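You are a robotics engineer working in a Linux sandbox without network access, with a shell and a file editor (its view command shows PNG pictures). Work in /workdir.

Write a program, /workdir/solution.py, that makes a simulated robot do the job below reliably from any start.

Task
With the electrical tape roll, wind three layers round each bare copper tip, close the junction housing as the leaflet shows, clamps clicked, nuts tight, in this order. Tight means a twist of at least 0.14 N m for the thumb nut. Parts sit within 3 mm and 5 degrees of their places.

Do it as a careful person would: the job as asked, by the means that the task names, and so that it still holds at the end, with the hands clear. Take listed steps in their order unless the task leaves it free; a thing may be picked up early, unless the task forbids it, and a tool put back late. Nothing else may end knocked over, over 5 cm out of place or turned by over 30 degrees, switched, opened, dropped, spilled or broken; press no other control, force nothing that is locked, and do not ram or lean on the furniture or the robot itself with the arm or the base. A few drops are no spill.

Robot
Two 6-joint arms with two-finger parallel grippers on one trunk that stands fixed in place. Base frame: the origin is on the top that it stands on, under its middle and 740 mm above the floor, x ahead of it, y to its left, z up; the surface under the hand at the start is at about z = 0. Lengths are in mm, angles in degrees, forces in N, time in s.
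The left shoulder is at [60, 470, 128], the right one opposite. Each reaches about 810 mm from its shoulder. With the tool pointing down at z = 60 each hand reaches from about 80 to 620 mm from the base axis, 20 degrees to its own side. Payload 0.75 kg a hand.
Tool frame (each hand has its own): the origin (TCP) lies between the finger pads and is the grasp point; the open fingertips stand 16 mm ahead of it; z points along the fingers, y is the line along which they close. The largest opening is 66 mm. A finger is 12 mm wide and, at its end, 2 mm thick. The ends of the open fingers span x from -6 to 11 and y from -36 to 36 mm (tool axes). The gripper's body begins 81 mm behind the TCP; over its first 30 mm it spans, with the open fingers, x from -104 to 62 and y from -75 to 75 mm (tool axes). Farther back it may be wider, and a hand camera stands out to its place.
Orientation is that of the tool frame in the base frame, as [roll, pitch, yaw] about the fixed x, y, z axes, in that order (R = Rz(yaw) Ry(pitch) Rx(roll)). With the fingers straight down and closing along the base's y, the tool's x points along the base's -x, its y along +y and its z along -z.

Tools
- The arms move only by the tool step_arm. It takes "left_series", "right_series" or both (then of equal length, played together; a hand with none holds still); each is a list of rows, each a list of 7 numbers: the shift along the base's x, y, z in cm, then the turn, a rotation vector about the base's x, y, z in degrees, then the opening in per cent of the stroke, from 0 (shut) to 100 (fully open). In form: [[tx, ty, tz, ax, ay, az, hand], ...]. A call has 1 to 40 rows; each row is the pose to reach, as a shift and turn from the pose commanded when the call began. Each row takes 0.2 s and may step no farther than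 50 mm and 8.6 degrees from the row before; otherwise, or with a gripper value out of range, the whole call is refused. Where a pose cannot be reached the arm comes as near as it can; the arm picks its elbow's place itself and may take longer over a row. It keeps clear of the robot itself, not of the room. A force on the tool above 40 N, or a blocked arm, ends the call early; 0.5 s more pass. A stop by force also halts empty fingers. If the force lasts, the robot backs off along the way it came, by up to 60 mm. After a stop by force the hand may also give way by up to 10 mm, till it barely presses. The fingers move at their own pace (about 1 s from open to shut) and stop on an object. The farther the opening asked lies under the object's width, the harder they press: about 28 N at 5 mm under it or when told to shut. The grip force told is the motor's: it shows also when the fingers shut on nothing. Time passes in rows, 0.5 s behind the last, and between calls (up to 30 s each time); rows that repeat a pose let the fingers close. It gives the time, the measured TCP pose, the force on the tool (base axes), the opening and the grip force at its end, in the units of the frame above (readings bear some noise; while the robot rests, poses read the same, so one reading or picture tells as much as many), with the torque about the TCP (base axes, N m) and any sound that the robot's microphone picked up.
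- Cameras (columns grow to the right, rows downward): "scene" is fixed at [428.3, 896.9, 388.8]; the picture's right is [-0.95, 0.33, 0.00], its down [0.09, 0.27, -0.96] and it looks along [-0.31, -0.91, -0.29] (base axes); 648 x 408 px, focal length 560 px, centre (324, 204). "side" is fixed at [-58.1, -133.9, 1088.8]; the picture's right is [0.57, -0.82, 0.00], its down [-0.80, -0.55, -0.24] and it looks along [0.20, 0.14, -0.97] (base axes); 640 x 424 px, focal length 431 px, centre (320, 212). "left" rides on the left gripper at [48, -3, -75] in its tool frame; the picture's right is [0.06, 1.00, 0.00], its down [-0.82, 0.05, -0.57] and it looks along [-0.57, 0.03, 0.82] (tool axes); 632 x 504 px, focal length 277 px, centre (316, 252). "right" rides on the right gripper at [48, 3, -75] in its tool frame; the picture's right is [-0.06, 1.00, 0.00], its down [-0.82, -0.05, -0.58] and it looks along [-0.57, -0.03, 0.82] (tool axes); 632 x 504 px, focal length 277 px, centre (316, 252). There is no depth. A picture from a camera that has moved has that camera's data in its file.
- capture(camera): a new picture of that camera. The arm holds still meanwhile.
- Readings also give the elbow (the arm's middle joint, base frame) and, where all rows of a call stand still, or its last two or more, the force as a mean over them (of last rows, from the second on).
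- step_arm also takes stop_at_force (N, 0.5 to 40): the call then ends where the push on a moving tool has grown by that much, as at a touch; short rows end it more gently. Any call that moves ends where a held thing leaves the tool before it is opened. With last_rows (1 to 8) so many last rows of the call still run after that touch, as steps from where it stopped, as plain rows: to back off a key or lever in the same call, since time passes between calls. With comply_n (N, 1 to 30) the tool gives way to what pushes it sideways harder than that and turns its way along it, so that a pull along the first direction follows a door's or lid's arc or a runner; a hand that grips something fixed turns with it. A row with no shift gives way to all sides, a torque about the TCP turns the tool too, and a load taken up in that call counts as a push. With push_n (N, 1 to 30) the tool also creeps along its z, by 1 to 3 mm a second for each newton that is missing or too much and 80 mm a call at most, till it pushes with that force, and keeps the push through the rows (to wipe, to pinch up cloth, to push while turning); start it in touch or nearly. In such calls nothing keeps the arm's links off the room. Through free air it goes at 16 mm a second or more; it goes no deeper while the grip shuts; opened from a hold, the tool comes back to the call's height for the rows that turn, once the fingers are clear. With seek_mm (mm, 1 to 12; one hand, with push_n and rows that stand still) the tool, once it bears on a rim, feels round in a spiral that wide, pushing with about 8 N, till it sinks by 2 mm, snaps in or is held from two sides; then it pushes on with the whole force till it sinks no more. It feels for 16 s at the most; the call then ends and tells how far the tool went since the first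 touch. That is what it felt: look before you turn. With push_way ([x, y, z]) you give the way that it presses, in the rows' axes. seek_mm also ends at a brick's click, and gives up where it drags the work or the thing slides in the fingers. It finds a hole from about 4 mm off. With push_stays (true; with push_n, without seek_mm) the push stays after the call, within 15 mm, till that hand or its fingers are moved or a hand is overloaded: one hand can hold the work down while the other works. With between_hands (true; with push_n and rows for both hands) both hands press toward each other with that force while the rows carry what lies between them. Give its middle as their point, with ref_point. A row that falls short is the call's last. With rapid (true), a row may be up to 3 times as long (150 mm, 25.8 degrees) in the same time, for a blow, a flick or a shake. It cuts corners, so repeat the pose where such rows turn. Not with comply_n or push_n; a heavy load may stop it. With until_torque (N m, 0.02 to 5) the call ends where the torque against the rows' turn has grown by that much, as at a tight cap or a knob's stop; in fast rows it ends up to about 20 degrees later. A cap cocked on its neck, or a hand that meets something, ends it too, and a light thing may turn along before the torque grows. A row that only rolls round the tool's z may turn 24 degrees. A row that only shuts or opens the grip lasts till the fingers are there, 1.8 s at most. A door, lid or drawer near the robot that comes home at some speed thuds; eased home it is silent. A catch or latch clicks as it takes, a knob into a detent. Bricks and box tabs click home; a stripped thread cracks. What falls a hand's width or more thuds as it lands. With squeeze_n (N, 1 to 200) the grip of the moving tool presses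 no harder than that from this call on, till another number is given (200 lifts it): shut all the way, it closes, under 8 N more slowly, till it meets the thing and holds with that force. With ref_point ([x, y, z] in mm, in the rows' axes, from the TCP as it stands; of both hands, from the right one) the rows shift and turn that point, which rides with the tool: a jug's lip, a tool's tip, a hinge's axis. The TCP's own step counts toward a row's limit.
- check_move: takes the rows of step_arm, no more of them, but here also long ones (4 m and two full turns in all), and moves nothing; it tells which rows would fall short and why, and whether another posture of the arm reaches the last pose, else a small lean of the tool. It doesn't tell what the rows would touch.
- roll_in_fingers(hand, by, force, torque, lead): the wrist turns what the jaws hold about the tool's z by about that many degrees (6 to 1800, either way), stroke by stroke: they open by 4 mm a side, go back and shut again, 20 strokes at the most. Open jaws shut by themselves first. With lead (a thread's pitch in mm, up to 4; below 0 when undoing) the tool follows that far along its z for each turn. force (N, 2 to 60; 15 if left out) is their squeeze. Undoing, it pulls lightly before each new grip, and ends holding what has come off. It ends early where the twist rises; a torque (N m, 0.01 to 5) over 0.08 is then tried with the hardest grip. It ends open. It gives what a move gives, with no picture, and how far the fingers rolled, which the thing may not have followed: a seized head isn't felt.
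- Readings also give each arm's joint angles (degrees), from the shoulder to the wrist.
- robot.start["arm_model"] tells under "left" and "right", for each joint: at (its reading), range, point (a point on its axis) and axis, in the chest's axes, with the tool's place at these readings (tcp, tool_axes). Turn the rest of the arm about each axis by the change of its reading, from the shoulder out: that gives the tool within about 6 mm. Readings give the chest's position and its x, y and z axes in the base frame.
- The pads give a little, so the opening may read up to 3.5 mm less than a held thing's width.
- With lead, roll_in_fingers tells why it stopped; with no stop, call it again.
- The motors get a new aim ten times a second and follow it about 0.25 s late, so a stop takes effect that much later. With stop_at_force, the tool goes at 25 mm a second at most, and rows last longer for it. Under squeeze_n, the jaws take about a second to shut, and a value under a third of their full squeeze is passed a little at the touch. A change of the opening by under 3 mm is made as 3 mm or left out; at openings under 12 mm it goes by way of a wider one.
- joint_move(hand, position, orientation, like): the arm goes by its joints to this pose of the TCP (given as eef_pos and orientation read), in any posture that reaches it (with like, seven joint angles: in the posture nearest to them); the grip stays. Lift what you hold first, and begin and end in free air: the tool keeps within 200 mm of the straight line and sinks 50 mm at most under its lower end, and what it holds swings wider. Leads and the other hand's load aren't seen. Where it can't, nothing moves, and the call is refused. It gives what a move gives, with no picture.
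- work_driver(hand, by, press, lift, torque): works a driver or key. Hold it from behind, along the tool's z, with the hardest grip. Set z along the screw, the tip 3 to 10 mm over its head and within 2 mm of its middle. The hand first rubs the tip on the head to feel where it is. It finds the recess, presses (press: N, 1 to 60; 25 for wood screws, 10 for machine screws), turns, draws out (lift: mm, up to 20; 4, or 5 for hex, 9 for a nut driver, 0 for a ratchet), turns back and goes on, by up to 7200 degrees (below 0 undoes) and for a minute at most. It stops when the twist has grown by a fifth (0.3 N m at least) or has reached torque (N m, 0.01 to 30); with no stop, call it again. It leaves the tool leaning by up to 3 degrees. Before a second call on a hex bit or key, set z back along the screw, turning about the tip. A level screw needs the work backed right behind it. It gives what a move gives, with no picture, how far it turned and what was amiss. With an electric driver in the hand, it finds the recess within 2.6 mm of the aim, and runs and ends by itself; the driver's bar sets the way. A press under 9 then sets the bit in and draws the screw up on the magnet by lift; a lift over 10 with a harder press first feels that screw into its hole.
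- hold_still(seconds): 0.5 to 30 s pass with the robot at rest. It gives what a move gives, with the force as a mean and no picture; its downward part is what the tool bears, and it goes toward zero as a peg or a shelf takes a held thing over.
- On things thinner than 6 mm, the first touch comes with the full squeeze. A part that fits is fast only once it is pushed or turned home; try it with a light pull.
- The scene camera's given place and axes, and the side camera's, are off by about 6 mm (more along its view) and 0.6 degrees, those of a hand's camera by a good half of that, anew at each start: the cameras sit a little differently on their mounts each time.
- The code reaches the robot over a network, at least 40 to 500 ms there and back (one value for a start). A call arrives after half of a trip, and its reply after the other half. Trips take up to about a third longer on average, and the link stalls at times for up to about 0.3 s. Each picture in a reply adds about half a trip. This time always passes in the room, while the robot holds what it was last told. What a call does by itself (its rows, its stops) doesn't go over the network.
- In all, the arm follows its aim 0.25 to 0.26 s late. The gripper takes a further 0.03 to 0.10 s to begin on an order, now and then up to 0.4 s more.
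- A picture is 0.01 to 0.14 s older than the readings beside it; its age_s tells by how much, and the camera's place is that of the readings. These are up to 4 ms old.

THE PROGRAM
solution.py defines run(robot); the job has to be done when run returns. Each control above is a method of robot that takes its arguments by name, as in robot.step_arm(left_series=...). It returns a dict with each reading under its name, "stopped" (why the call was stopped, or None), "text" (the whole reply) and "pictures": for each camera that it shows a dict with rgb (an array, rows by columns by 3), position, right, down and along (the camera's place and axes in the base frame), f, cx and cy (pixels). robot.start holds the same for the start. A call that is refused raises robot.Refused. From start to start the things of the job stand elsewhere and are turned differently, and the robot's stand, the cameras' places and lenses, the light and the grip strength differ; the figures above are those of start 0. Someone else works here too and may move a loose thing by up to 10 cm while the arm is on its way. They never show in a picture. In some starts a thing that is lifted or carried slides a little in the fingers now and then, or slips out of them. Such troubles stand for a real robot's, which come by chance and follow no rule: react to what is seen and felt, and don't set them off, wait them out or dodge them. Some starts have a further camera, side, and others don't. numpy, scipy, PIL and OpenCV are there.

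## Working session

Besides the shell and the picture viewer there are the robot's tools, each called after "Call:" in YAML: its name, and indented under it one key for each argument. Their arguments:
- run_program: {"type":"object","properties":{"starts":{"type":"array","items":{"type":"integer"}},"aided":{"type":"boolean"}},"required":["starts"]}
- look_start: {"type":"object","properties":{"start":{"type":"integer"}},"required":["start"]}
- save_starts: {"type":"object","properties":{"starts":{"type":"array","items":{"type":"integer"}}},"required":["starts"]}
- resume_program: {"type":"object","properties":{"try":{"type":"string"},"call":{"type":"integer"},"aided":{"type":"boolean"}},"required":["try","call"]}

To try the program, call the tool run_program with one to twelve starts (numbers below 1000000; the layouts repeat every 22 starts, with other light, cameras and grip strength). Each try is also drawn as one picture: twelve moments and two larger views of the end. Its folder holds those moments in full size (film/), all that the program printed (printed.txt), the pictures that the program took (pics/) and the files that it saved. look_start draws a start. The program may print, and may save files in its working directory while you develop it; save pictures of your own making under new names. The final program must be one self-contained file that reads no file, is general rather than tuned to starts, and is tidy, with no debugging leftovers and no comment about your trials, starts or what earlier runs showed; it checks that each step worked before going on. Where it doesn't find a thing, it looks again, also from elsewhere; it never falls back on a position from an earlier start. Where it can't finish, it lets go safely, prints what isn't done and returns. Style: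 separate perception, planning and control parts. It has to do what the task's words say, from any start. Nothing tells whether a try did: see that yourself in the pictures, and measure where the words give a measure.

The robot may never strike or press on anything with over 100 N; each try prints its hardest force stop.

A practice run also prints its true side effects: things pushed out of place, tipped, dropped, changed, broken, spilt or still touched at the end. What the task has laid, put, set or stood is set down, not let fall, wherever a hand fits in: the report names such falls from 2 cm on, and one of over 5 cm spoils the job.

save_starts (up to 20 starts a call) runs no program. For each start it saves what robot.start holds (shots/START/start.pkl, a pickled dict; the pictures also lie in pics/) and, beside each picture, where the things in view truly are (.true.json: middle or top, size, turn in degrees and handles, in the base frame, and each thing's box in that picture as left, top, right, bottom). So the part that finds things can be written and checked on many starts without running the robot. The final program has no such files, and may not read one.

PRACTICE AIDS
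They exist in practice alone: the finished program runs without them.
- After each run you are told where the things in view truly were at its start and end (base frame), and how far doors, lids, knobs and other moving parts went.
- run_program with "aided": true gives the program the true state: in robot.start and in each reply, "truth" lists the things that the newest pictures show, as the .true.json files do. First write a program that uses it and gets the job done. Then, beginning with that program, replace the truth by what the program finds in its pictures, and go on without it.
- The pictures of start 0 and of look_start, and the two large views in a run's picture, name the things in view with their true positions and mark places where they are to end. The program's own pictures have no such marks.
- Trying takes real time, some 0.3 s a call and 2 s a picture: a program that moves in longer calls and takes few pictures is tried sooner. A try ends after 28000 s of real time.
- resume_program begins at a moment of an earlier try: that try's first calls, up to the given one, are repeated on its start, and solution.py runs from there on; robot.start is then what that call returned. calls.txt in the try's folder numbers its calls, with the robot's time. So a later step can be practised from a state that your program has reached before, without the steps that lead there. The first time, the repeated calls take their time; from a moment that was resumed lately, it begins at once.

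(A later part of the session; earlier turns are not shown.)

```bash
cd /workdir && ls && wc -l src/*.py && cat build.sh && cat dev/fake.py
```

```text
__pycache__
build.sh
dev
pics
runs
shots
solution.py
src
start0
tools.py
  156 src/00_geometry.py
  318 src/10_perception.py
  301 src/14_parts.py
   31 src/16_joints.py
   76 src/18_errors.py
  354 src/20_planning.py
  289 src/30_control.py
  378 src/40_workbench.py
  276 src/90_job.py
 2179 total
#!/bin/bash
cd /workdir
if [ -z "$1" ]; then cat src/*.py > solution.py; else cat src/*.py dev/head.py "$@" > solution.py; fi
python -m py_compile solution.py
"dry run of solution.py against a kinematic stand-in; catches plain errors only"
import sys,os,inspect;sys.path.insert(0,'/workdir')
from tools import load,truth
import numpy as np
S=int(sys.argv[1]);FAIL=set(sys.argv[2:]);os.makedirs('/tmp/fk',exist_ok=True);os.chdir('/tmp/fk')
exec(compile(open(os.environ.get('SOL','/workdir/solution.py')).read(),'solution.py','exec'))
src=open('/workdir/dev/plans.py').read();exec(src[src.index('def layout'):src.index('def show')])
class R:
    class Refused(Exception): pass
    def __init__(s):
        s.start=load(S);s.start.pop('truth',None);s.r={k:v for k,v in s.start.items() if k!='pictures'};s.aim={};s.n=0;s.turned=0
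    def put(s,h):
        ch=Chain(1 if h=='left' else -1);q=ch.joints(s.aim[h]);p=ch.pose(q+Arm.SAG*ch.gravity(q))
        if stack('start_thread') and not stack('lower_onto') and not stack('travel') and 'thread' not in FAIL: p.p[2]=min(p.p[2],78)
        s.r[h+'_eef_pos']=p.p;s.r[h+'_orientation']=Rotation.from_matrix(p.R).as_euler('xyz',degrees=True)
    def out(s,text='',stopped=None): s.n+=1;return dict(s.r,text=text,stopped=stopped,pictures={})
    def joint_move(s,hand,position,orientation,like):
        s.aim[hand]=Pose(position,Rotation.from_euler('xyz',orientation,degrees=True).as_matrix());s.put(hand);return s.out()
    def capture(s,camera): return dict(pictures=s.start['pictures'])
    def step_arm(s,**o):
        h='left' if 'left_series' in o else 'right';rows=np.array(o[h+'_series']);assert 1<=len(rows)<=40
        d=np.diff(np.vstack([np.zeros(7),rows]),axis=0)
        assert np.linalg.norm(d[:,:3],axis=1).max()<=5,d
        Rr=Rotation.from_rotvec(np.vstack([np.zeros(3),rows[:,3:6]]),degrees=True);assert np.degrees((Rr[1:]*Rr[:-1].inv()).magnitude()).max()<=(24 if stack('roll') else 8.6),d[:3]
        s.aim[h]=s.aim[h].moved(rows[-1,:6]*(10,10,10,1,1,1));s.put(h);s.r['clock']+=.2*len(rows)+.6
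        g=rows[-1,6]*.661;k=h+'_finger_gap'
        if g<1:
            f=stack('pick')
            g=f.f_locals['grasp'].width-1.5 if f else 20 if stack('regrip') else s.r[k] if s.r[k]<50 and not stack('bend') and not stack('press_on') else 0
        for w in list(FAIL):
            if w!='thread' and stack(w) and 10<g<50 and not stack('grip') and rows[-1,6]<1: FAIL.discard(w);g=0
        s.r[k]=g;s.r[h+'_moment']=[0,0,.5*bool(stack('tighten'))]
        return s.out('heard: snap' if o.get('push_n')==30 else '', 'torque' if 'until_torque' in o else None)
def stack(n):
    f=sys._getframe()
    while f:
        if f.f_code.co_name==n: return f
        f=f.f_back
def gb(s):
    for a in s.arms: a.anchor();s.route(a,s.park_pose(a))
    s.scene=layout(S,int(os.environ.get('FLIP',1)));s.has_bearings=True
Workbench.get_bearings=gb
Workbench.take_stock=lambda s,v:None
Arm.sight_housing=lambda *a:True
def fit_part(view,kind,guess,spread,on_table=True):
    return guess.shifted(-Z*bool(stack('regrip'))),Fit(np.zeros(6),None,.9,100)
outline_contrast=lambda*a:1
bare_copper=lambda*a:False
joint_angle=lambda*a:90
r=R();run(r);print('calls',r.n,'clock',r.r['clock'])
```

```bash
cd /workdir && cat src/30_control.py
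```

```text
# ======================================================================================
# Control
# ======================================================================================

Held = namedtuple("Held", "part grasp in_tool as_taken gap")


class Friction:
    """Learns by how much each joint's aim has to lead it, beyond its sag, before the joint
    moves: the middle and the half width of its dead band, and its give to the taut tape for
    each unit of the tape's lever."""

    def __init__(self):
        self.state = np.c_[np.zeros(6), [0.32, 0.58, 0.45, 0.12, 0.1, 0.26],
                           [0.1, 0.02, 0.035, 0.145, 0.085, 0.0]]
        self.spread = np.array([spread_of(0.3, 0.08, 0.25 * give) for give in self.state[:, 2]])

    def reset(self):
        self.state[:, 0] = 0
        self.spread[:, 0, 0] += 0.1

    def lead(self, ways, levers=0):
        return self.state[:, 0] + ways * self.state[:, 1] + levers * self.state[:, 2]

    def learn(self, lead, ways, levers, moved):
        travel = np.abs(moved).max()
        self.spread += spread_of(0.03 + 0.01 * min(travel, 40), 0.006, 0)
        for i, way in enumerate(ways):
            edge, noise = lead[i], 0.11 + 0.015 * min(travel, 12)
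            if way == 0 and abs(moved[i]) < 0.25:
                continue
            row = np.array([1.0, way or np.sign(moved[i]), levers[i]])
            if way and way * moved[i] < 0.06:
                edge = way * max(way * edge + 0.12, way * row @ self.state[i])
            gain = self.spread[i] @ row / (row @ self.spread[i] @ row + noise ** 2)
            self.state[i] += gain * (edge - row @ self.state[i])
            self.spread[i] -= np.outer(gain, row @ self.spread[i])
        self.state = np.clip(self.state, (-2.5, 0.06, -0.1), (2.5, 1.0, 1.0))


class Arm:
    """One arm with its gripper and camera, moved in true poses."""

    ROW_TIME, ROW_SHIFT, ROW_TURN, CALL_ROWS = 0.2, 48.0, 8.3, 40
    STROKE = 66.1
    WEIGHTS = np.array([1.0, 1.0, 0.5, 0.7, 0.7, 1.2])      # of a miss in each axis
    SAG = np.array([0.0, 0.135, 0.19, 1.5, 0.7, 0.0])       # degrees for each N m of weight
    JERK = np.array([0.08, 0.1, 0.1, 0.13, 0.15, 0.1])      # by which a joint misses a small step

    def __init__(self, robot, name, side, sounds):
        self.robot, self.name, self.side = robot, name, side
        self.chain = Chain(side)
        self.errors = ArmErrors(self.chain)
        self.friction = Friction()
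        self.take_readings(robot.start)
        self.aim = self.reading
        self.opening = self.STROKE
        self.held = None
        self.tether = None      # the tip to which the held roll's tape is stuck
        self.barred = []        # poses to which the robot would not go
        self.sounds = sounds    # what the microphone has picked up
        picture = robot.start["pictures"][name]
        self.table_colours = [table_colour(picture)]
        axes = np.column_stack([picture["right"], picture["down"], picture["along"]])
        self.mount = self.reading.inv() @ Pose(picture["position"],
                                               Rotation.from_matrix(axes).as_matrix())

    def take_readings(self, reply):
        self.reply = reply
        turn = Rotation.from_euler("xyz", reply[self.name + "_orientation"], degrees=True)
        self.reading = Pose(reply[self.name + "_eef_pos"], turn.as_matrix())
        self.q = self.chain.joints(self.reading)
        self.force = np.array(reply[self.name + "_ft_force"])
        self.moment = np.array(reply[self.name + "_moment"])
        self.gap = reply[self.name + "_finger_gap"]

    @property
    def pose(self):
        return self.errors.true_pose(self.q)

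    def look(self):
        picture = self.robot.capture(camera=self.name)["pictures"][self.name]
        self.table_colours.append(table_colour(picture))
        table = np.median(self.table_colours, axis=0)
        return self.update(View(picture, table, self.pose, self.mount, self.gap, self.q))

    def update(self, view):
        """Give one of this arm's views the best known pose of its camera."""
        view.tool, view.mount = self.errors.true_pose(view.posture), self.mount
        view.hide_fingers()
        return view

    def take_reply(self, reply):
        self.take_readings(reply)
        self.sounds += re.findall(r"heard: (.*)", reply["text"])

    def sag(self, q):
        return self.SAG * self.chain.gravity(q)

    def levers(self, q):
        """For each joint, by how many mm a degree of it draws the tape out."""
        if self.tether is None:
            return np.zeros(6)
        outward = self.errors.true_pose(q)(self.held.in_tool.p) - self.tether
        return unit(outward) @ self.chain.jacobian(q)[:3]

    def aim_for(self, q, ways=0):
        """The aim that brings the joints to q when they come these ways."""
        return self.chain.pose(q - self.sag(q) + self.friction.lead(ways, self.levers(q)))

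    def anchor(self):
        """Give the robot an aim outright, at which the arm rests where it is: for a beginning,
        and after the robot has changed the aim by itself."""
        self.friction.reset()
        self.aim = self.aim_for(self.q)
        try:
            self.take_reply(self.robot.joint_move(
                hand=self.name, position=self.aim.p.tolist(),
                orientation=Rotation.from_matrix(self.aim.R).as_euler("xyz", degrees=True).tolist(),
                like=self.reply[self.name + "_joint angles"]))
        except self.robot.Refused:
            self.aim = self.reading

    def play(self, twists, **options):
        """One call of rows, each a twist from the aim. Returns why it ended early, or None."""
        percent = float(np.clip(100 * self.opening / self.STROKE, 0, 100))
        series = [[*(twist * (0.1, 0.1, 0.1, 1, 1, 1)).tolist(), percent] for twist in twists]
        reply = self.robot.step_arm(**{self.name + "_series": series}, **options)
        self.take_reply(reply)
        self.aim = self.aim.moved(twists[-1])
        short = re.search(r"hand out of reach.*", reply["text"])
        if short:
            self.barred.append(self.aim)
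        if self.held and self.gap < self.held.gap - 5:
            lost, self.held, self.tether = self.held.part, None, None
            self.anchor()
            raise Trouble(f"the {lost.kind.name} has left the fingers")
        if short or "push_n" in options or "commanded pose is now" in reply["text"]:
            self.anchor()
        return reply["stopped"] or (short and short.group())

    def send(self, aims, **options):
        """Pass through these aims, one a row where their steps allow that."""
        rows, last = [], self.aim
        for aim in aims:
            step = last.twist_to(aim)
            parts = int(max(np.linalg.norm(step[:3]) / self.ROW_SHIFT,
                            np.linalg.norm(step[3:]) / self.ROW_TURN)) + 1
            rows += [last.moved(step * (k + 1) / parts) for k in range(parts)]
            last = aim
        for first in range(0, len(rows), self.CALL_ROWS):
            batch = rows[first:first + self.CALL_ROWS]
            stopped = self.play([self.aim.twist_to(row) for row in batch], **options)
            if stopped:
                return stopped
        return None

    def roll(self, angle, speed, **options):
        """Turn the last joint alone, clockwise for a positive angle."""
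        count = max(1, int(np.ceil(abs(angle) / (speed * self.ROW_TIME))))
        axis = np.r_[0, 0, 0, self.aim.R[:, 2]]
        return self.play([axis * angle * min(k + 1, count) / count for k in range(count + 1)], **options)

    def follow(self, poses, touching=False, **options):
        """Pass through these true poses, one a row, leading each joint by its friction."""
        start = anchor = self.q
        ways, aims = np.zeros(6), []
        for pose in poses:
            q = self.errors.joints_for(pose)
            going = np.abs(q - anchor) > 0.03
            ways = np.where(going, np.sign(q - anchor), ways)
            anchor = np.where(going, q, anchor)
            aims.append(self.aim_for(q, ways))
        stopped = self.send(aims + aims[-1:], **options)
        if not (stopped or touching):
            lead = self.chain.joints(self.aim) + self.sag(self.q) - self.q
            self.friction.learn(lead, ways, self.levers(self.q), self.q - start)
        return stopped

    def path(self, target, speed):
        """One pose a row along the straight way to the target, easing in and out."""
        start = self.pose
        length = max(np.linalg.norm(target.p - start.p),
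                     3 * np.abs(self.chain.joints(target) - self.chain.joints(start)).max())
        count = max(1, int(np.ceil(1.5 * length / (speed * self.ROW_TIME))))
        return straight_path(self.chain, start, target,
                             0.5 - 0.5 * np.cos(np.pi * np.arange(1, count + 1) / count))

    def miss(self, target):
        twist = self.pose.twist_to(target) * self.WEIGHTS
        return max(np.linalg.norm(twist[:3]), np.linalg.norm(twist[3:]))

    def nearer(self, target):
        """A pose near the target that takes only those joints whose step outweighs its jerk."""
        miss = self.pose.twist_to(target) * self.WEIGHTS
        jacobian = self.chain.jacobian(self.q) * self.WEIGHTS[:, None]
        options = []
        for joints in list(itertools.product((0, 1), repeat=6))[1:]:
            moving = jacobian * joints
            step = np.linalg.lstsq(moving, miss, rcond=None)[0]
            options.append((np.sum((miss - moving @ step) ** 2) + np.sum((moving * self.JERK) ** 2), step))
        return self.errors.true_pose(self.q + min(options, key=lambda each: each[0])[1])

    def margin(self, target):
        return self.chain.margin(self.errors.joints_for(target, rounds=1))

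    def go(self, target, speed=150.0, within=None, **options):
        """Move to a true pose; with `within`, correct until the tool is that near.
        Returns why the move ended early, or None."""
        if self.margin(target) < min(0, self.chain.margin(self.q) - 3):
            raise Trouble(f"the {self.name} arm does not reach {target.p.round()}")
        stopped = self.follow(self.path(target, speed), **options)
        for _ in range(7 if within else 0):
            if stopped or self.miss(target) < within:
                return stopped
            stopped = self.follow(self.path(self.nearer(target), 20.0), **options)
        if within and not stopped and self.miss(target) > within + 4:
            self.friction.reset()
            return "it does not get to its aim"
        return stopped

    def settle(self, target):
        """Move slowly to a pose at which the tool may touch, making up once for a miss."""
        self.go(target, 20, touching=True)
        if self.miss(target) > 1.3:
            self.go(target.shifted(0.7 * np.clip(target.p - self.pose.p, -4, 4)), 20, touching=True)

    @property
    def gentle_step(self):
        """A step down that adds a few newtons in touch: the nearer the shoulder, the smaller."""
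        return np.clip((np.hypot(*(self.reading.p - self.chain.shoulder)[:2]) / 200) ** 2, 1.0, 4.0)

    def sink(self, target, beyond):
        """Come straight down until something bears the tool, at most so far beyond the target."""
        step = self.gentle_step
        for height in np.arange(self.pose.p[2] - target.p[2] - step, -beyond - step, -step):
            stopped = self.go(target.shifted(Z * height), 20, touching=True)
            if stopped or (height < 3 and self.pose.p[2] - target.p[2] - height > 0.5 + step / 2):
                return

    def bear_down(self, lowest, done):
        """Press down harder step by step until done() holds, the robot's force limit is met
        or the tool has sunk to the lowest height."""
        for _ in range(18):
            stopped = self.send([self.aim.shifted(-Z * self.gentle_step)] * 2)
            if stopped or done() or self.pose.p[2] < lowest:
                return

    def rise(self, height, **options):
        """Go straight up by this height, or by as much of it as is within reach."""
        poses = [self.pose.shifted(Z * part) for part in np.linspace(height, 0, 7)]
        self.go(max(poses, key=lambda pose: min(self.margin(pose), 3)), 50, **options)

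    def move(self, target, speed=150.0, within=None):
        """Move through free air."""
        stopped = self.go(target, speed, within)
        if stopped:
            raise Trouble(f"the {self.name} hand was held up: {stopped}")

    @property
    def carried(self):
        """The pose of the held part."""
        return self.pose @ self.held.in_tool

    def placing(self, pose):
        """The tool's pose at which the held part has this pose."""
        return pose @ self.held.in_tool.inv()

    def grip(self, opening, **options):
        """Set the fingers' gap, with the joints at rest in the middle of their dead bands."""
        rows = 2 + int(abs(opening - self.gap) / 12)
        self.opening = opening
        return self.send([self.aim_for(self.q)] * rows, **options)

    def press(self, force, seconds, **options):
        """Push straight down with this force."""
        self.send([self.aim] * round(seconds / self.ROW_TIME), push_n=force, push_way=[0, 0, -1],
                  **options)

    def sight_housing(self, view, housing, covered=False):
        """Correct the arm's error model, and the view's pose, by the housing in the view."""
        fit = fit_tool_to_housing(view, housing, 4 * self.errors.spread(view.posture), covered)
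        if fit.support < 0.6 or fit.count < 60:
            return False
        self.errors.add(view.posture, view.tool.moved(fit.x), fit.information)
        view.tool = self.errors.true_pose(view.posture)
        return True
```

```bash
cd /workdir && cat src/40_workbench.py
```

```text
class Workbench:
    """Both arms and the scene: looking, travelling, picking up and setting down."""

    WANTED = {ROLL: 1, CLAMP: 2, COVER: 1, NUT: 2}

    def __init__(self, robot):
        self.sounds = []
        self.arms = [Arm(robot, "left", 1, self.sounds), Arm(robot, "right", -1, self.sounds)]
        self.scene, self.has_bearings = None, False
        self.homes = {}         # for each kind, where a part of it was first picked up
        self.viewpoints = itertools.cycle((0, 30, -20))

    # ---- Moving about

    @staticmethod
    def survey_pose(arm, y):
        return Pose((200, arm.side * y, 250), pointing_down(-90 * arm.side))

    def park_pose(self, arm):
        return self.survey_pose(arm, 400)

    def travel(self, arm, goal, within=None):
        """Bring one hand to a pose by a clear way, with the other hand parked."""
        for other in self.arms:
            if other is not arm and other.miss(self.park_pose(other)) > 30:
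                self.route(other, self.park_pose(other))
        self.route(arm, goal, within)

    def route(self, arm, goal, within=None):
        route = [goal]
        if self.scene:
            points, ignore = hand_points(arm.gap), None
            if arm.held:
                part, half = arm.held.part, arm.held.part.kind.half
                points = np.vstack([points, arm.held.in_tool(box_points(-half, half, 12))])
                ignore = part
            route = plan_route(self.scene, arm, arm.pose, goal, points, ignore)
        for pose in route:
            if pose is goal or arm.miss(pose) > 8:
                arm.move(pose, 130 if arm.held else 220, within if pose is goal else None)

    def park(self):
        for arm in sorted(self.arms, key=lambda each: each.pose.p[2]):
            self.route(arm, self.park_pose(arm))

    # ---- Looking

    def sweep(self, arm, offset):
        views = []
        for y in (590, 470, 350, 230, 110, 0):
            self.travel(arm, self.survey_pose(arm, y + abs(offset)).shifted(X * offset))
            views.append(arm.look())
        return views

    def get_bearings(self):
        """Calibrate cameras and arms, and find the housing and the loose parts."""
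        self.scene, offset = None, next(self.viewpoints)
        for arm in sorted(self.arms, key=lambda each: -each.side * each.pose.p[1]):
            arm.errors = ArmErrors(arm.chain)
            arm.anchor()
            self.route(arm, self.park_pose(arm))
        views = {arm: self.sweep(arm, offset) for arm in self.arms}
        for arm in self.arms:
            mount, fit = fit_mount(views[arm])
            if fit.support < 0.74:
                raise Trouble(f"the {arm.name} camera does not show its fingers")
            arm.mount = mount
        found = [(*find_housing(arm.update(view)), arm, view)
                 for arm in self.arms for view in views[arm][2:]]
        found.sort(key=lambda each: -each[0])
        if found[0][0] < 0.35:
            raise Trouble("the housing is not in sight")
        self.scene = Scene(found[0][1])
        for score, _, arm, view in found:
            if score > 0.3:
                arm.sight_housing(arm.update(view), self.scene.housing)
        for arm in self.arms[::-1]:
            self.calibrate(arm)
        left, right = (arm.errors.shoulder() for arm in self.arms)
        middle = np.mean([arm.chain.shoulder for arm in self.arms], axis=0)
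        change = lying(*middle[:2]) @ lying(*(left + right)[:2] / 2, bearing(left - right) - 90).inv()
        self.scene.housing = change @ self.scene.housing
        for arm in self.arms:
            arm.errors.change_frame(change)
        self.take_stock([arm.update(view) for arm in self.arms for view in views[arm]])
        self.has_bearings = True

    def calibrate(self, arm):
        """Look at the housing from several sides and heights."""
        seen = 0
        for x, y, z, yaw, pitch in ((50, 50, 170, 20, 10), (10, 40, 150, -20, -14),
                                    (20, 110, 150, -60, 20), (-10, 110, 145, -110, 0),
                                    (0, 190, 130, -90, -25)):
            goal = Pose(self.scene.housing.p + (x, y * arm.side, z),
                        pointing_down(yaw * arm.side, pitch))
            goal = max((goal.shifted(Y * arm.side * nearer) for nearer in range(0, 81, 10)),
                       key=lambda pose: min(arm.margin(pose), 6))
            self.travel(arm, goal)
            seen += arm.sight_housing(arm.look(), self.scene.housing)
        if seen < 3:
            raise Trouble(f"the {arm.name} camera does not make out the housing")

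    def take_stock(self, views):
        """Set the scene's loose parts, and its map of the rest, by these views."""
        scene = self.scene
        sightings = sorted((each for view in views for each in detect_parts(view, scene.level_at)),
                           key=lambda each: -each.score)
        scene.loose = []
        for _, kind, pose in sightings:
            known = sum(part.kind is kind for part in scene.fitted + scene.loose)
            if known < self.WANTED[kind] and scene.is_free(pose):
                scene.loose.append(Part(kind, pose))
        scene.table = TableMap()
        for view in views:
            for part in scene.loose:
                hide_part(view, part.kind, part.pose, 8)
            for pose, half in scene.solids():
                view.hide(view.camera.inv()(pose(box_points(half * (-1, -1, 0), half, 1000))), 6)
            scene.table.add(view)
        scene.table.settle()

    def loose(self, kind):
        """The parts of this kind that are not fitted yet; looks again if there is none."""
        for looks_left in (2, 1, 0):
            parts = [part for part in self.scene.loose if part.kind is kind]
            if parts:
                return parts
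            if looks_left:
                self.look_again()
        raise Trouble(f"no loose {kind.name} is in sight")

    def look_again(self):
        """Take stock anew, from other places than the last time."""
        views, offset = [], next(self.viewpoints)
        for arm in self.arms:
            self.travel(arm, self.park_pose(arm))
            arm.grip(arm.STROKE)
            views += self.sweep(arm, offset)
        self.take_stock(views)

    def sight_housing(self, arm):
        view = arm.look()
        arm.sight_housing(view, self.scene.housing, self.scene.covered)
        return view

    def track(self, arm, part):
        """Measure a part from close by; whether it lies about as it was thought to."""
        view = arm.look()
        seen = sight_part(view, part.kind, part.pose)
        if seen.score < 0.25 or any(
                rival.score > 1.08 * seen.score and np.linalg.norm(rival.pose.p - seen.pose.p) < 12
                for rival in detect_parts(view, self.scene.level_at)):
            return False
        part.pose = seen.pose
        return True

    def find_nearby(self, arm, part):
        """Look for a part anew from where the hand is; whether it is in sight."""
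        for _, kind, pose in detect_parts(arm.look(), self.scene.level_at):
            if kind is part.kind and self.scene.is_free(pose, part):
                part.pose = pose
                return True
        return False

    def look_at_held(self, arm, housing=True):
        """Measure how the held part sits in the fingers, and where the housing is."""
        view, held = arm.look(), arm.held
        axes = np.kron(np.eye(2), view.tool.R)
        (pose, fit), (slid, slid_fit) = (
            fit_part(view, held.part.kind, view.tool @ held.as_taken,
                     axes @ spread_of(*sigmas) @ axes.T, on_table=False)
            for sigmas in ((1.5, 0.5, 0.6, 1.5, 2, 1.5), (5, 1, 5, 3, 8, 3)))
        if slid_fit.support > max(0.6, fit.support + 0.12) and slid_fit.count > 30:
            arm.held = held._replace(in_tool=view.tool.inv() @ slid, as_taken=view.tool.inv() @ slid)
        elif fit.support > 0.55 and fit.count > 30:
            arm.held = held._replace(in_tool=view.tool.inv() @ pose)
        if housing:
            hide_part(view, held.part.kind, arm.carried)
            arm.sight_housing(view, self.scene.housing, self.scene.covered)
        return view

    def measure_fitted(self, arm, part):
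        """The pose in which a fitted part is seen near its own, or None."""
        view = arm.look()
        pose, fit = fit_part(view, part.kind, part.pose, spread_of(2, 2, 2.5, 1.5, 1.5, 2),
                             on_table=False)
        return pose if fit.support > 0.55 and fit.count > 25 else None

    def confirm(self, arm, part):
        """Make sure from above a fitted part that it sits in its place."""
        for again in range(3):
            if again:
                arm.rise(25)
                self.sight_housing(arm)
            pose = self.measure_fitted(arm, part)
            if pose and part.sits_at(pose):
                return pose
        self.scene.forget(part)
        raise Trouble(f"the {part.kind.name} does not sit in its place")

    # ---- Picking up and setting down

    def pick(self, part, plan):
        """Take a part as planned. Returns False if it is no longer there."""
        arm, grasp, part.pose = plan.arm, plan.grasp, plan.start
        opening = min(grasp.width + PLAY, arm.STROKE)
        aside = backing_off(arm, part.pose @ grasp.tool, opening)

        def above(height):
            return (part.pose @ grasp.tool).shifted(aside + Z * height)

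        arm.grip(opening)
        self.travel(arm, above(HOVER), within=3)
        if not self.track(arm, part) or np.linalg.norm(part.pose.p - plan.start.p) > 20:
            return False
        arm.move(above(24), 50, within=1)
        if not self.track(arm, part):
            return False
        arm.move(above(7), 50, within=0.7)
        arm.settle(above(0))
        if aside.any():
            arm.go(part.pose @ grasp.tool, 15, touching=True)
        arm.grip(0, squeeze_n=200)
        if grasp is GRASPS[NUT][0] and arm.gap > NUT.FLATS_GAP:
            self.grip_flats(arm, part)
        if abs(arm.gap + 1.5 - grasp.width) > 4:
            self.let_go(arm, opening)
            return False
        self.homes.setdefault(part.kind, part.pose)
        in_tool = arm.pose.inv() @ part.pose
        in_tool.p[1] = grasp.tool.inv().p[1]
        arm.held = Held(part, grasp, in_tool, in_tool, arm.gap)
        if aside.any():
            arm.go(arm.pose.shifted(aside + Z * 6), 20, touching=True)
        arm.rise(25)
        self.look_at_held(arm, housing=False)
        return True

    def grip_flats(self, arm, nut):
        """Change the grip on a standing nut from its corners, where it may roll off, to its flats."""
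        opening, floor = arm.gap + 10, nut.pose.p[2] - NUT.half[2]
        turn = max((-NUT.FLATS / 2, NUT.FLATS / 2), key=lambda angle: rate_hand(
            self.scene, arm, arm.pose @ lying(0, 0, angle), opening, floor, nut))
        arm.grip(opening)
        arm.roll(turn, 60)
        arm.grip(0)
        nut.pose = nut.pose @ lying(0, 0, -turn)

    def let_go(self, arm, opening=None):
        """Open the fingers and lift the hand straight up."""
        opening, arm.held = opening or min(arm.gap + PLAY, arm.STROKE), None
        arm.grip(opening)
        arm.rise(HOVER)

    def set_down(self, arm, goal):
        part = arm.held.part
        goal = goal.shifted(backing_off(arm, arm.placing(goal), min(arm.gap + PLAY, arm.STROKE)))
        self.travel(arm, arm.placing(goal).shifted(Z * 25), within=3)
        self.look_at_held(arm)
        arm.move(arm.placing(goal).shifted(Z * 7), 50, within=1)
        arm.sink(arm.placing(goal), 6)
        part.pose = Pose((*arm.carried.p[:2], goal.p[2]), goal.R)
        self.let_go(arm)

    def set_down_at_one_of(self, arm, poses):
        """Set the held part down where the hand has most room; False if it has none."""
        rating, pose = best_pose(self.scene, arm, arm.held.part, arm.held.grasp, poses)
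        if rating > -2:
            self.set_down(arm, pose)
        return rating > -2

    def put_aside(self, arm):
        part = arm.held.part
        spots = [pose for spot in stopovers(self.scene, part) for pose in alike(part.kind, spot)]
        if not self.set_down_at_one_of(arm, spots):
            raise Trouble(f"no free spot for the {part.kind.name}")

    def free_hands(self):
        """Set down what a hand holds, and draw both hands back from the work."""
        for arm in self.arms:
            if arm.held:
                if arm.pose.p[2] < 150:
                    arm.rise(HOVER, touching=True)
                self.put_aside(arm)
            elif arm.pose.p[2] < 120:
                self.let_go(arm)
        self.park()

    def fetch(self, errand):
        """Take a loose part so that it can go to the errand's goal, if need be by way of free
        spots. Returns the arm that holds it and the goal."""
        misses = 0
        for _ in range(12):
            part, plan = max(((part, plan_carry(self.scene, self.arms, part, errand))
                              for part in self.loose(errand.kind)),
                             key=lambda each: each[1].rating + DETOUR * each[1].direct)
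            if plan.rating < -2:
                raise Trouble(f"no room to take the {errand.kind.name}")
            if not self.pick(part, plan):
                misses += 1
                if misses % 4 == 0 or not self.find_nearby(plan.arm, part):
                    self.look_again()
            elif plan.direct:
                return plan.arm, plan.goal
            else:
                self.set_down(plan.arm, plan.goal)
        raise Trouble(f"could not get hold of the {errand.kind.name}")

    # ---- Fitting

    def align(self, arm, goal, within=0.6):
        """Bring the held part to a pose in free air, by sight."""
        for _ in range(3):
            arm.move(arm.placing(goal), 40, within)
            self.look_at_held(arm)
            if arm.miss(arm.placing(goal)) < within + 0.3:
                return

    def lower_onto(self, arm, touch, depth):
        """Lower the held part to the pose at which it meets its pins, and that much further."""
        self.align(arm, touch.shifted(Z * 7), 1.2)
        arm.move(arm.placing(touch.shifted(Z * 3)), 20, within=0.7)
        arm.go(arm.placing(touch.shifted(-Z * depth)), 15, touching=True)

    def clicked(self):
        """Whether the part that was slipped on last has snapped home and not popped off again."""
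        heard = re.findall("snap|click|pop", " ".join(self.sounds))
        return bool(heard) and heard[-1] != "pop"

    def slip_on(self, arm, seat, pins):
        """Slip the held part over pins of this height, down to its seat."""
        def on_top():
            return arm.carried.p[2] > seat.p[2] + pins - 4

        touch = seat.shifted(Z * pins)
        self.travel(arm, arm.placing(touch.shifted(Z * 22)), within=2)
        self.look_at_held(arm)
        self.sounds.clear()
        for _ in range(4):
            self.lower_onto(arm, touch, 8)
            if on_top():
                arm.press(5, 2)
            if on_top():
                arm.press(8, 1, seek_mm=4)
            if not on_top():
                arm.sink(arm.placing(seat), 4)
                if self.clicked() or arm.carried.p[2] < seat.p[2] + 5:
                    return
            arm.go(arm.placing(touch.shifted(Z * 12)), 20, touching=True)
        raise Trouble(f"the {arm.held.part.kind.name} does not go onto its pins")

    def count_as_fitted(self, part, pose):
        part.pose = pose
        self.scene.forget(part)
        self.scene.fitted.append(part)

    def part_at(self, kind, seat):
        """The part of this kind that is known to sit at this seat, or None."""
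        for part in self.scene.fitted + self.scene.loose:
            if part.kind is kind and any(map(part.sits_at, alike(kind, seat))):
                self.count_as_fitted(part, seat)
                return part
        return None

    def press_on(self, part):
        """Press on the top of a fitted part with shut fingers until it clicks."""
        arm, tool = plan_press(self.scene, self.arms, part.pose(Z * part.kind.half))
        arm.grip(arm.STROKE)
        self.travel(arm, tool.shifted(Z * 25), within=2)
        tool = tool.shifted((self.confirm(arm, part).p - part.pose.p) * (1, 1, 0))
        arm.grip(0)
        arm.move(tool.shifted(Z * 5), 40, within=1)
        arm.bear_down(tool.p[2] - 12, self.clicked)
        arm.rise(HOVER)
        arm.grip(arm.STROKE)
        self.confirm(arm, part)
```

```bash
cd /workdir && cat src/90_job.py; cat dev/x0.py dev/x13.py dev/head.py dev/rep.sh
```

```text
# ======================================================================================
# The job
# ======================================================================================

class Job:
    """The steps of the job. Each one checks its result, and can be begun anew after a trouble."""

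    ATTEMPTS = 4
    LAYERS, OVERLAP = 3, 0.5        # turns of tape
    TAPE_OVERHANG = 2.0             # by which the tape is wider than the copper, on each side
    TEAR_OFF = (90.0, 140.0)        # the lifts that tear the tape
    STROKE_START, STROKE = -155.0, 315.0        # of the last joint, when it turns a nut
    TIGHT, SURELY_TIGHT = 0.30, 0.42            # N m as read, the joint's friction included

    def __init__(self, robot):
        self.bench, self.refusal = Workbench(robot), robot.Refused
        self.begun_nuts = {}        # for each end, the arm that went to its stud and the nut's pose

    @property
    def scene(self):
        return self.bench.scene

    def steps(self):
        ends = {1: "left", -1: "right"}
        return ([("finding the housing and the parts", self.bench.get_bearings)]
                + [(f"taping the {ends[side]} tip", partial(self.tape, side)) for side in ends]
                + [("putting the roll back", self.put_roll_back)]
                + [(f"bending the {ends[side]} joint", partial(self.bend, side)) for side in ends]
                + [(f"the {ends[side]} clamp", partial(self.clamp, side)) for side in ends]
                + [("the cover", self.cover)]
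                + [(f"the {ends[side]} nut", partial(self.nut, side)) for side in ends])

    def attempt(self, name, step):
        """Do a step; after a trouble free the hands, look again and begin it anew."""
        for again in range(self.ATTEMPTS):
            try:
                if again and self.bench.has_bearings:
                    self.bench.free_hands()
                    self.bench.look_again()
                step()
                return True
            except (Trouble, self.refusal) as trouble:
                print(f"Trouble with {name}: {trouble}")
        return False

    # ---- Tape

    def holder(self):
        return next((arm for arm in self.bench.arms if arm.held), None)

    def tape(self, side):
        arm = self.holder()
        errand = taping_errand(self.scene, (1, -1))
        if not arm:
            arm, _ = self.bench.fetch(errand)
        _, level = best_pose(self.scene, arm, arm.held.part, arm.held.grasp, errand.goals,
                             errand.shifts)
        tip = Pose(copper(self.scene, side), level.R)
        start = touching_side(arm, arm.placing(tip), tip.p)
        for _ in range(2):
            self.stick_on(arm, tip, start)
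            arm.tether = tip.p
            try:
                covered = self.wind(arm, self.scene.end(side), tip, start)
            finally:
                arm.tether = None
                for rise in self.TEAR_OFF if arm.held else ():
                    arm.go(lifted(arm, arm.pose, rise), 70, touching=True)
            if covered:
                return
        raise Trouble("the tape does not cover the copper")

    def stick_on(self, arm, tip, start):
        """Press the roll's rim on the copper."""
        outward = heading(start)
        self.bench.travel(arm, arm.placing(tip.shifted(ORBIT * outward + Z * 40)), within=3)
        self.bench.look_at_held(arm)
        self.bench.align(arm, tip.shifted((ROLL.half[0] + 12) * outward), 0.8)
        arm.go(arm.placing(tip.shifted((ROLL.half[0] - 1) * outward)), 12, touching=True)

    def wind(self, arm, end, tip, start):
        """Circle the tip until both ends of the copper have had their layers.
        Returns whether the tape is seen to cover it."""
        def swing(angles):
            stopped = arm.follow([arm.placing(tip.shifted(ORBIT * heading(a))) for a in angles])
            if stopped:
                raise Trouble(f"the roll was held up: {stopped}")

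        for _ in range(3):
            swing([start] * 2)
        layers = np.zeros(2)
        for angle in range(15, 360 * (self.LAYERS + 2), 15):
            swing(start - angle + np.array([10, 5, 0]))
            too_high = arm.carried.p[2] - tip.p[2]
            layers += (np.array([too_high, -too_high]) < self.TAPE_OVERHANG) * 15 / 360
            if layers.min() >= self.LAYERS + self.OVERLAP:
                return True
            if angle % 90 == 0:
                view = self.bench.look_at_held(arm)
                if angle == 720 and bare_copper(view, end):
                    return False
        return layers.min() >= self.LAYERS

    def put_roll_back(self):
        bench, arm, home = self.bench, self.holder(), self.bench.homes[ROLL]
        if arm and not bench.set_down_at_one_of(arm, [home]):
            if not bench.set_down_at_one_of(arm, alike(ROLL, home)):
                bench.put_aside(arm)
        roll = bench.loose(ROLL)[0]
        if np.linalg.norm(roll.pose.p - home.p) > 15:
            bench.set_down(*bench.fetch(Errand(ROLL, alike(ROLL, home))))

    # ---- Joints, clamps and cover

    def bend(self, side):
        """Push a joint over into the box, with the hand of its own side."""
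        bench, end = self.bench, self.scene.end(side)
        arm = next(arm for arm in bench.arms if arm.side == side)
        poses = [pusher(end, side, angle) for angle in np.linspace(-14, 103, 32)]
        arm.grip(arm.STROKE)
        bench.travel(arm, poses[0].shifted(Z * 60))
        bench.sight_housing(arm)
        arm.grip(0)
        arm.move(poses[0], 50, within=1.5)
        bench.sight_housing(arm)
        arm.move(poses[0], 50, within=1.5)
        arm.follow(poses[1:], touching=True)
        arm.rise(60)
        arm.grip(arm.STROKE)
        if (joint_angle(bench.sight_housing(arm), end) or 0) < 78:
            raise Trouble("the joint does not lie flat")
        self.scene.upright.discard(side)

    def put_on(self, kind, seat, pins):
        """Fetch a part, slip it over its pins and leave it there."""
        bench = self.bench
        arm, seat = bench.fetch(Errand(kind, alike(kind, seat)))
        part = arm.held.part
        bench.slip_on(arm, seat, pins)
        bench.let_go(arm)
        bench.count_as_fitted(part, seat)
        bench.confirm(arm, part)
        return part

    def clamp(self, side):
        seat = self.scene.end(side) @ Pose((0, PIN_Y, BOARD[2] + CLAMP.half[2]))
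        part = self.bench.part_at(CLAMP, seat) or self.put_on(CLAMP, seat, PIN_TOP - BOARD[2])
        for _ in range(2):
            if not self.bench.clicked():
                self.bench.press_on(part)
        if not self.bench.clicked():
            raise Trouble("the clamp does not click")

    def cover(self):
        bench, seat = self.bench, self.scene.housing @ Pose(Z * (BOX[2] + COVER.half[2]))
        if bench.part_at(COVER, seat):
            return
        # The cover hides the housing, so the empty hand takes its bearings there beforehand.
        plan = plan_carry(self.scene, bench.arms, bench.loose(COVER)[0],
                          Errand(COVER, alike(COVER, seat)))
        if plan.direct and plan.rating > 0:
            plan.arm.grip(plan.arm.STROKE)
            bench.travel(plan.arm, (plan.goal @ plan.grasp.tool).shifted(Z * 14), within=2)
            bench.sight_housing(plan.arm)
        self.put_on(COVER, seat, STUD_TOP - BOX[2])

    # ---- Nuts

    def nut(self, side):
        bench = self.bench
        part = side in self.begun_nuts and self.nut_on_stud(*self.begun_nuts[side])
        if not part:
            top = self.scene.end(side) @ Pose((0, STUD_Y, STUD_TOP + NUT.half[2]))
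            arm, top = bench.fetch(Errand(NUT, alike(NUT, top), GRASPS[NUT][:1]))
            part = arm.held.part
            self.begun_nuts[side] = arm, min((top @ turn for turn in turns(5)), key=lambda pose: abs(
                arm.chain.joints(arm.placing(pose))[5] - self.STROKE_START))
            self.start_thread(*self.begun_nuts[side])
        arm, top = self.begun_nuts[side]
        arm.held = None
        bench.count_as_fitted(part, top.shifted(-Z * 2))
        self.run_down(arm, part, top)
        bench.let_go(arm, 40)
        part.pose = top.shifted(-Z * THREAD_LENGTH)
        bench.confirm(arm, part)

    def nut_on_stud(self, arm, top):
        """The nut that an earlier attempt has left on this stud, or None."""
        part = Part(NUT, top.shifted(-Z * THREAD_LENGTH / 2))
        arm.grip(45)
        self.bench.travel(arm, (top @ GRASPS[NUT][0].tool).shifted(Z * 22), within=2)
        self.bench.sight_housing(arm)
        self.scene.forget(part)
        return part if self.bench.measure_fitted(arm, part) else None

    def start_thread(self, arm, top):
        """Turn the held nut onto its stud until it stands a light pull."""
        self.bench.travel(arm, arm.placing(top.shifted(Z * 35)), within=2)
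        self.bench.look_at_held(arm)
        for aside in (0, 1.5, -1.5):
            self.bench.lower_onto(arm, top.shifted(aside * arm.pose.R[:, 0]), 3)
            arm.roll(self.STROKE, 60)
            before = arm.pose
            arm.go(before.shifted(Z * 8), 20, touching=True)
            if arm.pose.p[2] < before.p[2] + 5:
                arm.go(before, 20, touching=True)
                return
            arm.go(before.shifted(Z * 20), 30)
            arm.roll(-self.STROKE, 110)
        raise Trouble("the nut does not take the thread")

    def regrip(self, arm, part, pad, squeeze):
        """Open, turn back to other flats and take the nut where it is seen, at this x of the pads."""
        def round_nut(x):
            return grasp_at(part.pose.p, (x, 0, 10.5), pointing_down(arm.pose.yaw + 180))

        arm.grip(33)
        if arm.miss(round_nut(0.5)) > 2.5:
            arm.move(round_nut(0.5), 20, within=1.5)
        arm.roll(-NUT.FLATS * ((arm.q[5] - self.STROKE_START + 5) // NUT.FLATS), 100)
        seen = self.bench.measure_fitted(arm, part) or part.pose
        part.pose = part.pose.shifted((seen.p - part.pose.p) * (1, 1, 0.5))
        arm.move(round_nut(pad), 20, within=1.2)
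        arm.grip(0, squeeze_n=squeeze)

    @staticmethod
    def turn_nut(arm, angle, speed, **options):
        stopped = arm.roll(angle, speed, **options)
        if arm.gap < 1.5 * NUT.half[0]:
            raise Trouble("the fingers have lost the nut")
        return stopped

    def run_down(self, arm, part, top):
        """Turn the nut stroke by stroke with a light grip, and tighten it where it stops."""
        seat = top.p[2] - THREAD_LENGTH
        for stroke in range(12):
            self.regrip(arm, part, 2, 17)
            before = arm.q[5]
            stopped = self.turn_nut(arm, self.STROKE_START + self.STROKE - before, 75,
                                    until_torque=0.06)
            sunk = THREAD_PITCH * (arm.q[5] - before) / 360
            part.pose = part.pose.shifted(-Z * min(sunk, part.pose.p[2] - seat))
            overdue = stroke * THREAD_PITCH * self.STROKE / 360 > THREAD_LENGTH - 1
            if (stopped or overdue) and self.tighten(arm, part):
                return
        raise Trouble("the nut does not come down")

    def tighten(self, arm, part):
        """Turn the nut on in small steps with the hardest grip, until the twist is high or the
        nut's corners force the jaws open. Returns whether that came about."""
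        self.regrip(arm, part, 3.5, 200)
        narrowest, hardest = arm.gap, 0.0
        for step in range(40):
            self.turn_nut(arm, 3, 15)
            twist = -arm.moment @ arm.reading.R[:, 2]
            narrowest, hardest = min(narrowest, arm.gap), max(hardest, twist)
            forced_open = arm.gap > narrowest + 0.45
            if hardest > (self.TIGHT if forced_open else self.SURELY_TIGHT):
                return True
            if step > 20 and twist < self.TIGHT / 2:
                break
        return False


def run(robot):
    job = Job(robot)
    steps = job.steps()
    for done, (name, step) in enumerate(steps):
        if not job.attempt(name, step):
            print("Not done:", ", ".join(name for name, _ in steps[done:]))
            break
    else:
        print("All steps are done.")
    job.attempt("drawing the hands back", job.bench.free_hands)
_tighten=Job.tighten
def tighten(self,arm,part):
    q=len(CALLS);r=_tighten(self,arm,part)
    note('TIGHTEN',r,'z',part.pose.p[2].round(1),[(round(float(c[4][2]),2),c[5]) for c in CALLS[q:]][-9:]);return r
Job.tighten=tighten
_tighten=Job.tighten
def tighten(self,arm,part):
    q=len(CALLS);r=_tighten(self,arm,part)
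    note('TIGHTEN',r,'z',part.pose.p[2].round(1),[(round(float(c[4][2]),2),c[5]) for c in CALLS[q:]][-9:]);return r
Job.tighten=tighten
WANT=(0,4,5,8,9,10)


# ---- development harness
import pickle, time, traceback, sys, resource
np.set_printoptions(suppress=True, linewidth=170, precision=1)
TRUTH=[None];LOG=[];TRACE=[];B=[None];CALLS=[];JOB=[None];AIDED=[False]
def note(*a): TRACE.append(' '.join(str(x) for x in a))
def caller(skip=('look','play','send','follow','go','move','sight_housing','wrapped','route','<genexpr>')):
    f=sys._getframe(2);o=[]
    while f and len(o)<2:
        if f.f_code.co_name not in skip: o.append(f.f_code.co_name)
        f=f.f_back
    return '<'.join(o)
_look=Arm.look
def look(self,tag=''):
    v=_look(self);H=B[0].scene.housing if B[0] and B[0].scene else Pose()
    v.entry=dict(hand=self.name,tag=tag or sys._getframe(1).f_code.co_name,by=caller(),rgb=cv2.imencode('.png',v.rgb)[1].tobytes(),f=v.f,cx=v.centre[0]+.5,cy=v.centre[1]+.5,tool=(v.tool.p,v.tool.R),mount=(v.mount.p,v.mount.R),table=np.median(self.table_colours,axis=0),gap=v.gap,q=self.q.copy(),parts=[],housing=None,H=(H.p,H.R))
    v.entry['truth']=TRUTH[0];v.entry['held']=self.held and (self.held.part.kind.name,(self.held.as_taken.p,self.held.as_taken.R))
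    LOG.append(v.entry);note('#%d'%(len(LOG)-1),self.name[0],v.entry['by'],self.pose.p,'t',self.reply['clock']);return v
Arm.look=look
_update=Arm.update
def update(self,v):
    v=_update(self,v)
    if hasattr(v,'entry'): v.entry.update(tool=(v.tool.p,v.tool.R),mount=(v.mount.p,v.mount.R))
    return v
Arm.update=update
_take=Arm.take_readings
def take(self,reply):
    _take(self,reply)
    known=('head pan','clock','left_','right_','left joints','right joints','chest','stops so far')
    extra=[l for l in reply['text'].split('\n') if l.strip() and not l.startswith(known)] if 'pictures' not in reply or not reply['pictures'] else []
    CALLS.append((self.name,reply['clock'],self.q.copy(),self.force,self.moment,self.gap))
    if extra: note('  >>',reply['clock'],self.name[0],' | '.join(extra)[:330])
Arm.take_readings=take
_play=Arm.play
def play(self,twists,**o):
    try: return _play(self,twists,**o)
    finally: note('  .',self.reply['clock'],self.name[0],caller(),len(twists),self.pose.p,'F',self.force,'g',self.gap,o or '')
Arm.play=play
_fp=fit_part
def fit_part(view,kind,guess,spread,on_table=True):
    p,f=_fp(view,kind,guess,spread,on_table)
    if sys._getframe(1).f_code.co_name!='detect_parts':
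        note('   fit',kind.name,'' if on_table else 'off',f.x,'%.2f'%f.support,f.count)
        c=view.camera.inv()@p;view.entry['parts'].append((kind.name,c.p,c.R,(guess.p,guess.R),spread,on_table))
    return p,f
_fh=fit_tool_to_housing
def fit_tool_to_housing(view,housing,spread,covered=False):
    f=_fh(view,housing,spread,covered);note('   housing',np.array2string(f.x,precision=2),'%.2f'%f.support,f.count)
    c=(view.tool.moved(f.x)@view.mount).inv()@housing;view.entry['housing']=(c.p,c.R,f.support,f.count,f.information,spread,covered);return f
_pc=plan_carry
def plan_carry(scene,arms,part,errand):
    t=time.time();p=_pc(scene,arms,part,errand)
    note('plan',part.kind.name,part.pose.p,'->',round(float(p.rating),1),p.arm.name,'direct' if p.direct else 'stop',p.goal and p.goal.p,p.grasp.width,p.start and (p.start@p.grasp.tool).R[:,2],p.goal and (p.goal@p.grasp.tool).R[:,2],'%.1fs'%(time.time()-t))
    return p
def traced(name,fmt=lambda r:r):
    f=globals()[name]
    def wrapped(*a,**k):
        r=f(*a,**k);note('   ',name,fmt(r));return r
    globals()[name]=wrapped
traced('bare_copper');traced('joint_angle')
_stock=Workbench.take_stock
def take_stock(self,views):
    _stock(self,views);note('STOCK H',self.scene.housing.p,round(self.scene.housing.yaw,1),[(p.kind.name,p.pose.p,p.pose.R[2].round()) for p in self.scene.loose])
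Workbench.take_stock=take_stock
WIND=[]
_follow=Arm.follow
def follow(self,poses,touching=False,**o):
    q0=self.q;st=self.friction.state.copy();r=_follow(self,poses,touching,**o)
    if self.tether is not None:
        d=self.carried.p-self.tether;e=self.pose.p-poses[-1].p
        note('   orbit %.0f r %.1f z %.1f'%(bearing(d),np.hypot(*d[:2]),d[2]),'e',e)
        WIND.append(dict(q0=q0,q=self.q,want=self.errors.joints_for(poses[-1]),aim=self.chain.joints(self.aim),sag=self.sag(self.q),lev=self.levers(self.q),d=d,state=st,t=self.reply['clock']))
    return r
Arm.follow=follow
def things(r):
    t=r['truth']; return t if isinstance(t,list) else t['things']
def thing(r,name): return [t for t in things(r) if name in t['name']]
def tr(name,cam='scene'):
    return AIDED[0] and [(t['centre'],t.get('tilt'),t.get('yaw')) for t in thing(B[0].arms[0].robot.capture(camera=cam),name)]
def say(a,tag): note(tag,a.pose.p,'F',a.force,'M',np.array2string(a.moment,precision=2),'gap',a.gap)
def clock(): return max(a.reply['clock'] for a in B[0].arms)
def dump():
    for k in range(0,len(LOG),50): pickle.dump(LOG[k:k+50],open('log_%02d.pkl'%(k//50),'wb'))
    open('trace.txt','w').write('\n'.join(TRACE));pickle.dump(CALLS,open('calls.pkl','wb'));pickle.dump(WIND,open('wind.pkl','wb'))
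_steps=Job.steps
def steps(self):
    JOB[0]=self;B[0]=self.bench
    def wrap_step(k,name,step):
        def wrapped():
            note('STEP',name,clock(),time.strftime('%H:%M:%S'),resource.getrusage(0).ru_maxrss//1024,'MB')
            if k and not any(a.held for a in B[0].arms): checkpoint(str(k))
            try: step()
            except Exception as e: note('TROUBLE',name,repr(e),clock());raise
            finally: open('trace.txt','w').write('\n'.join(TRACE))
        return wrapped
    return [(n,wrap_step(k,n,s)) for k,(n,s) in enumerate(_steps(self)) if k in WANT]
Job.steps=steps
WANT=range(99)
_run=run
class Spy:
    def __init__(s,r): s.r=r
    def __getattr__(s,k): return getattr(s.r,k)
    def capture(s,camera):
        r=s.r.capture(camera=camera)
        if AIDED[0]: TRUTH[0]=things(r)
        return r
def run(robot):
    AIDED[0]='truth' in robot.start
    try: _run(Spy(robot))
    except Exception: print(traceback.format_exc()[-900:])
    finally: dump()
class _P(pickle.Pickler):
    def persistent_id(self,o):
        if B[0] and o is B[0].arms[0].robot: return 'robot'
        if isinstance(o,(type,Kind)) :
            for k,v in globals().items():
                if v is o and (not isinstance(o,type) or o.__module__==__name__): return k
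def checkpoint(name):
    for a in B[0].arms: a.reply={k:v for k,v in a.reply.items() if k!='pictures'}
    _P(open('cp_%s.pkl'%name,'wb')).dump(JOB[0].__dict__)
def restore(robot,path):
    class U(pickle.Unpickler):
        def persistent_load(self,k): return robot if k=='robot' else globals()[k]
    state=U(open(path,'rb')).load()
    for a in state['bench'].arms: a.take_readings(robot.start)
    return state
#!/bin/bash
for d in /workdir/runs/$1*; do echo "== $(basename $d)"; grep "TROUBLE\|>>\|TIGHTEN\|bare_copper True" $d/trace.txt | grep -v "torque grew\|heard: snap$" | sed 's/ (the readings are.*//; s/\[(\[.*//' | cut -c1-190; echo "looks again: $(grep -c STOCK $d/trace.txt) picks: $(grep -c 'look_at_held<pick' $d/trace.txt) presses: $(grep -c "slip_on.*push_n" $d/trace.txt)"; done
```

```bash
cd /workdir && grep -h -o "heard: [^|]*" runs/02[345]*/trace.txt | sort | uniq -c; cat dev/ed.py
```

```text
      1 heard: pop
     32 heard: snap
      9 heard: snap 
      1 heard: thud 
def sub(f,a,b):
    f='/workdir/src/'+f if '/' not in f else f
    s=open(f).read(); assert s.count(a)>=1,(f,a); open(f,'w').write(s.replace(a,b,1))
def between(f,a,b,new):
    "replace from the start of a up to (not including) b"
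    f='/workdir/src/'+f if '/' not in f else f
    s=open(f).read(); i=s.index(a); j=s.index(b,i+len(a)) if b else len(s); open(f,'w').write(s[:i]+new+s[j:])
```

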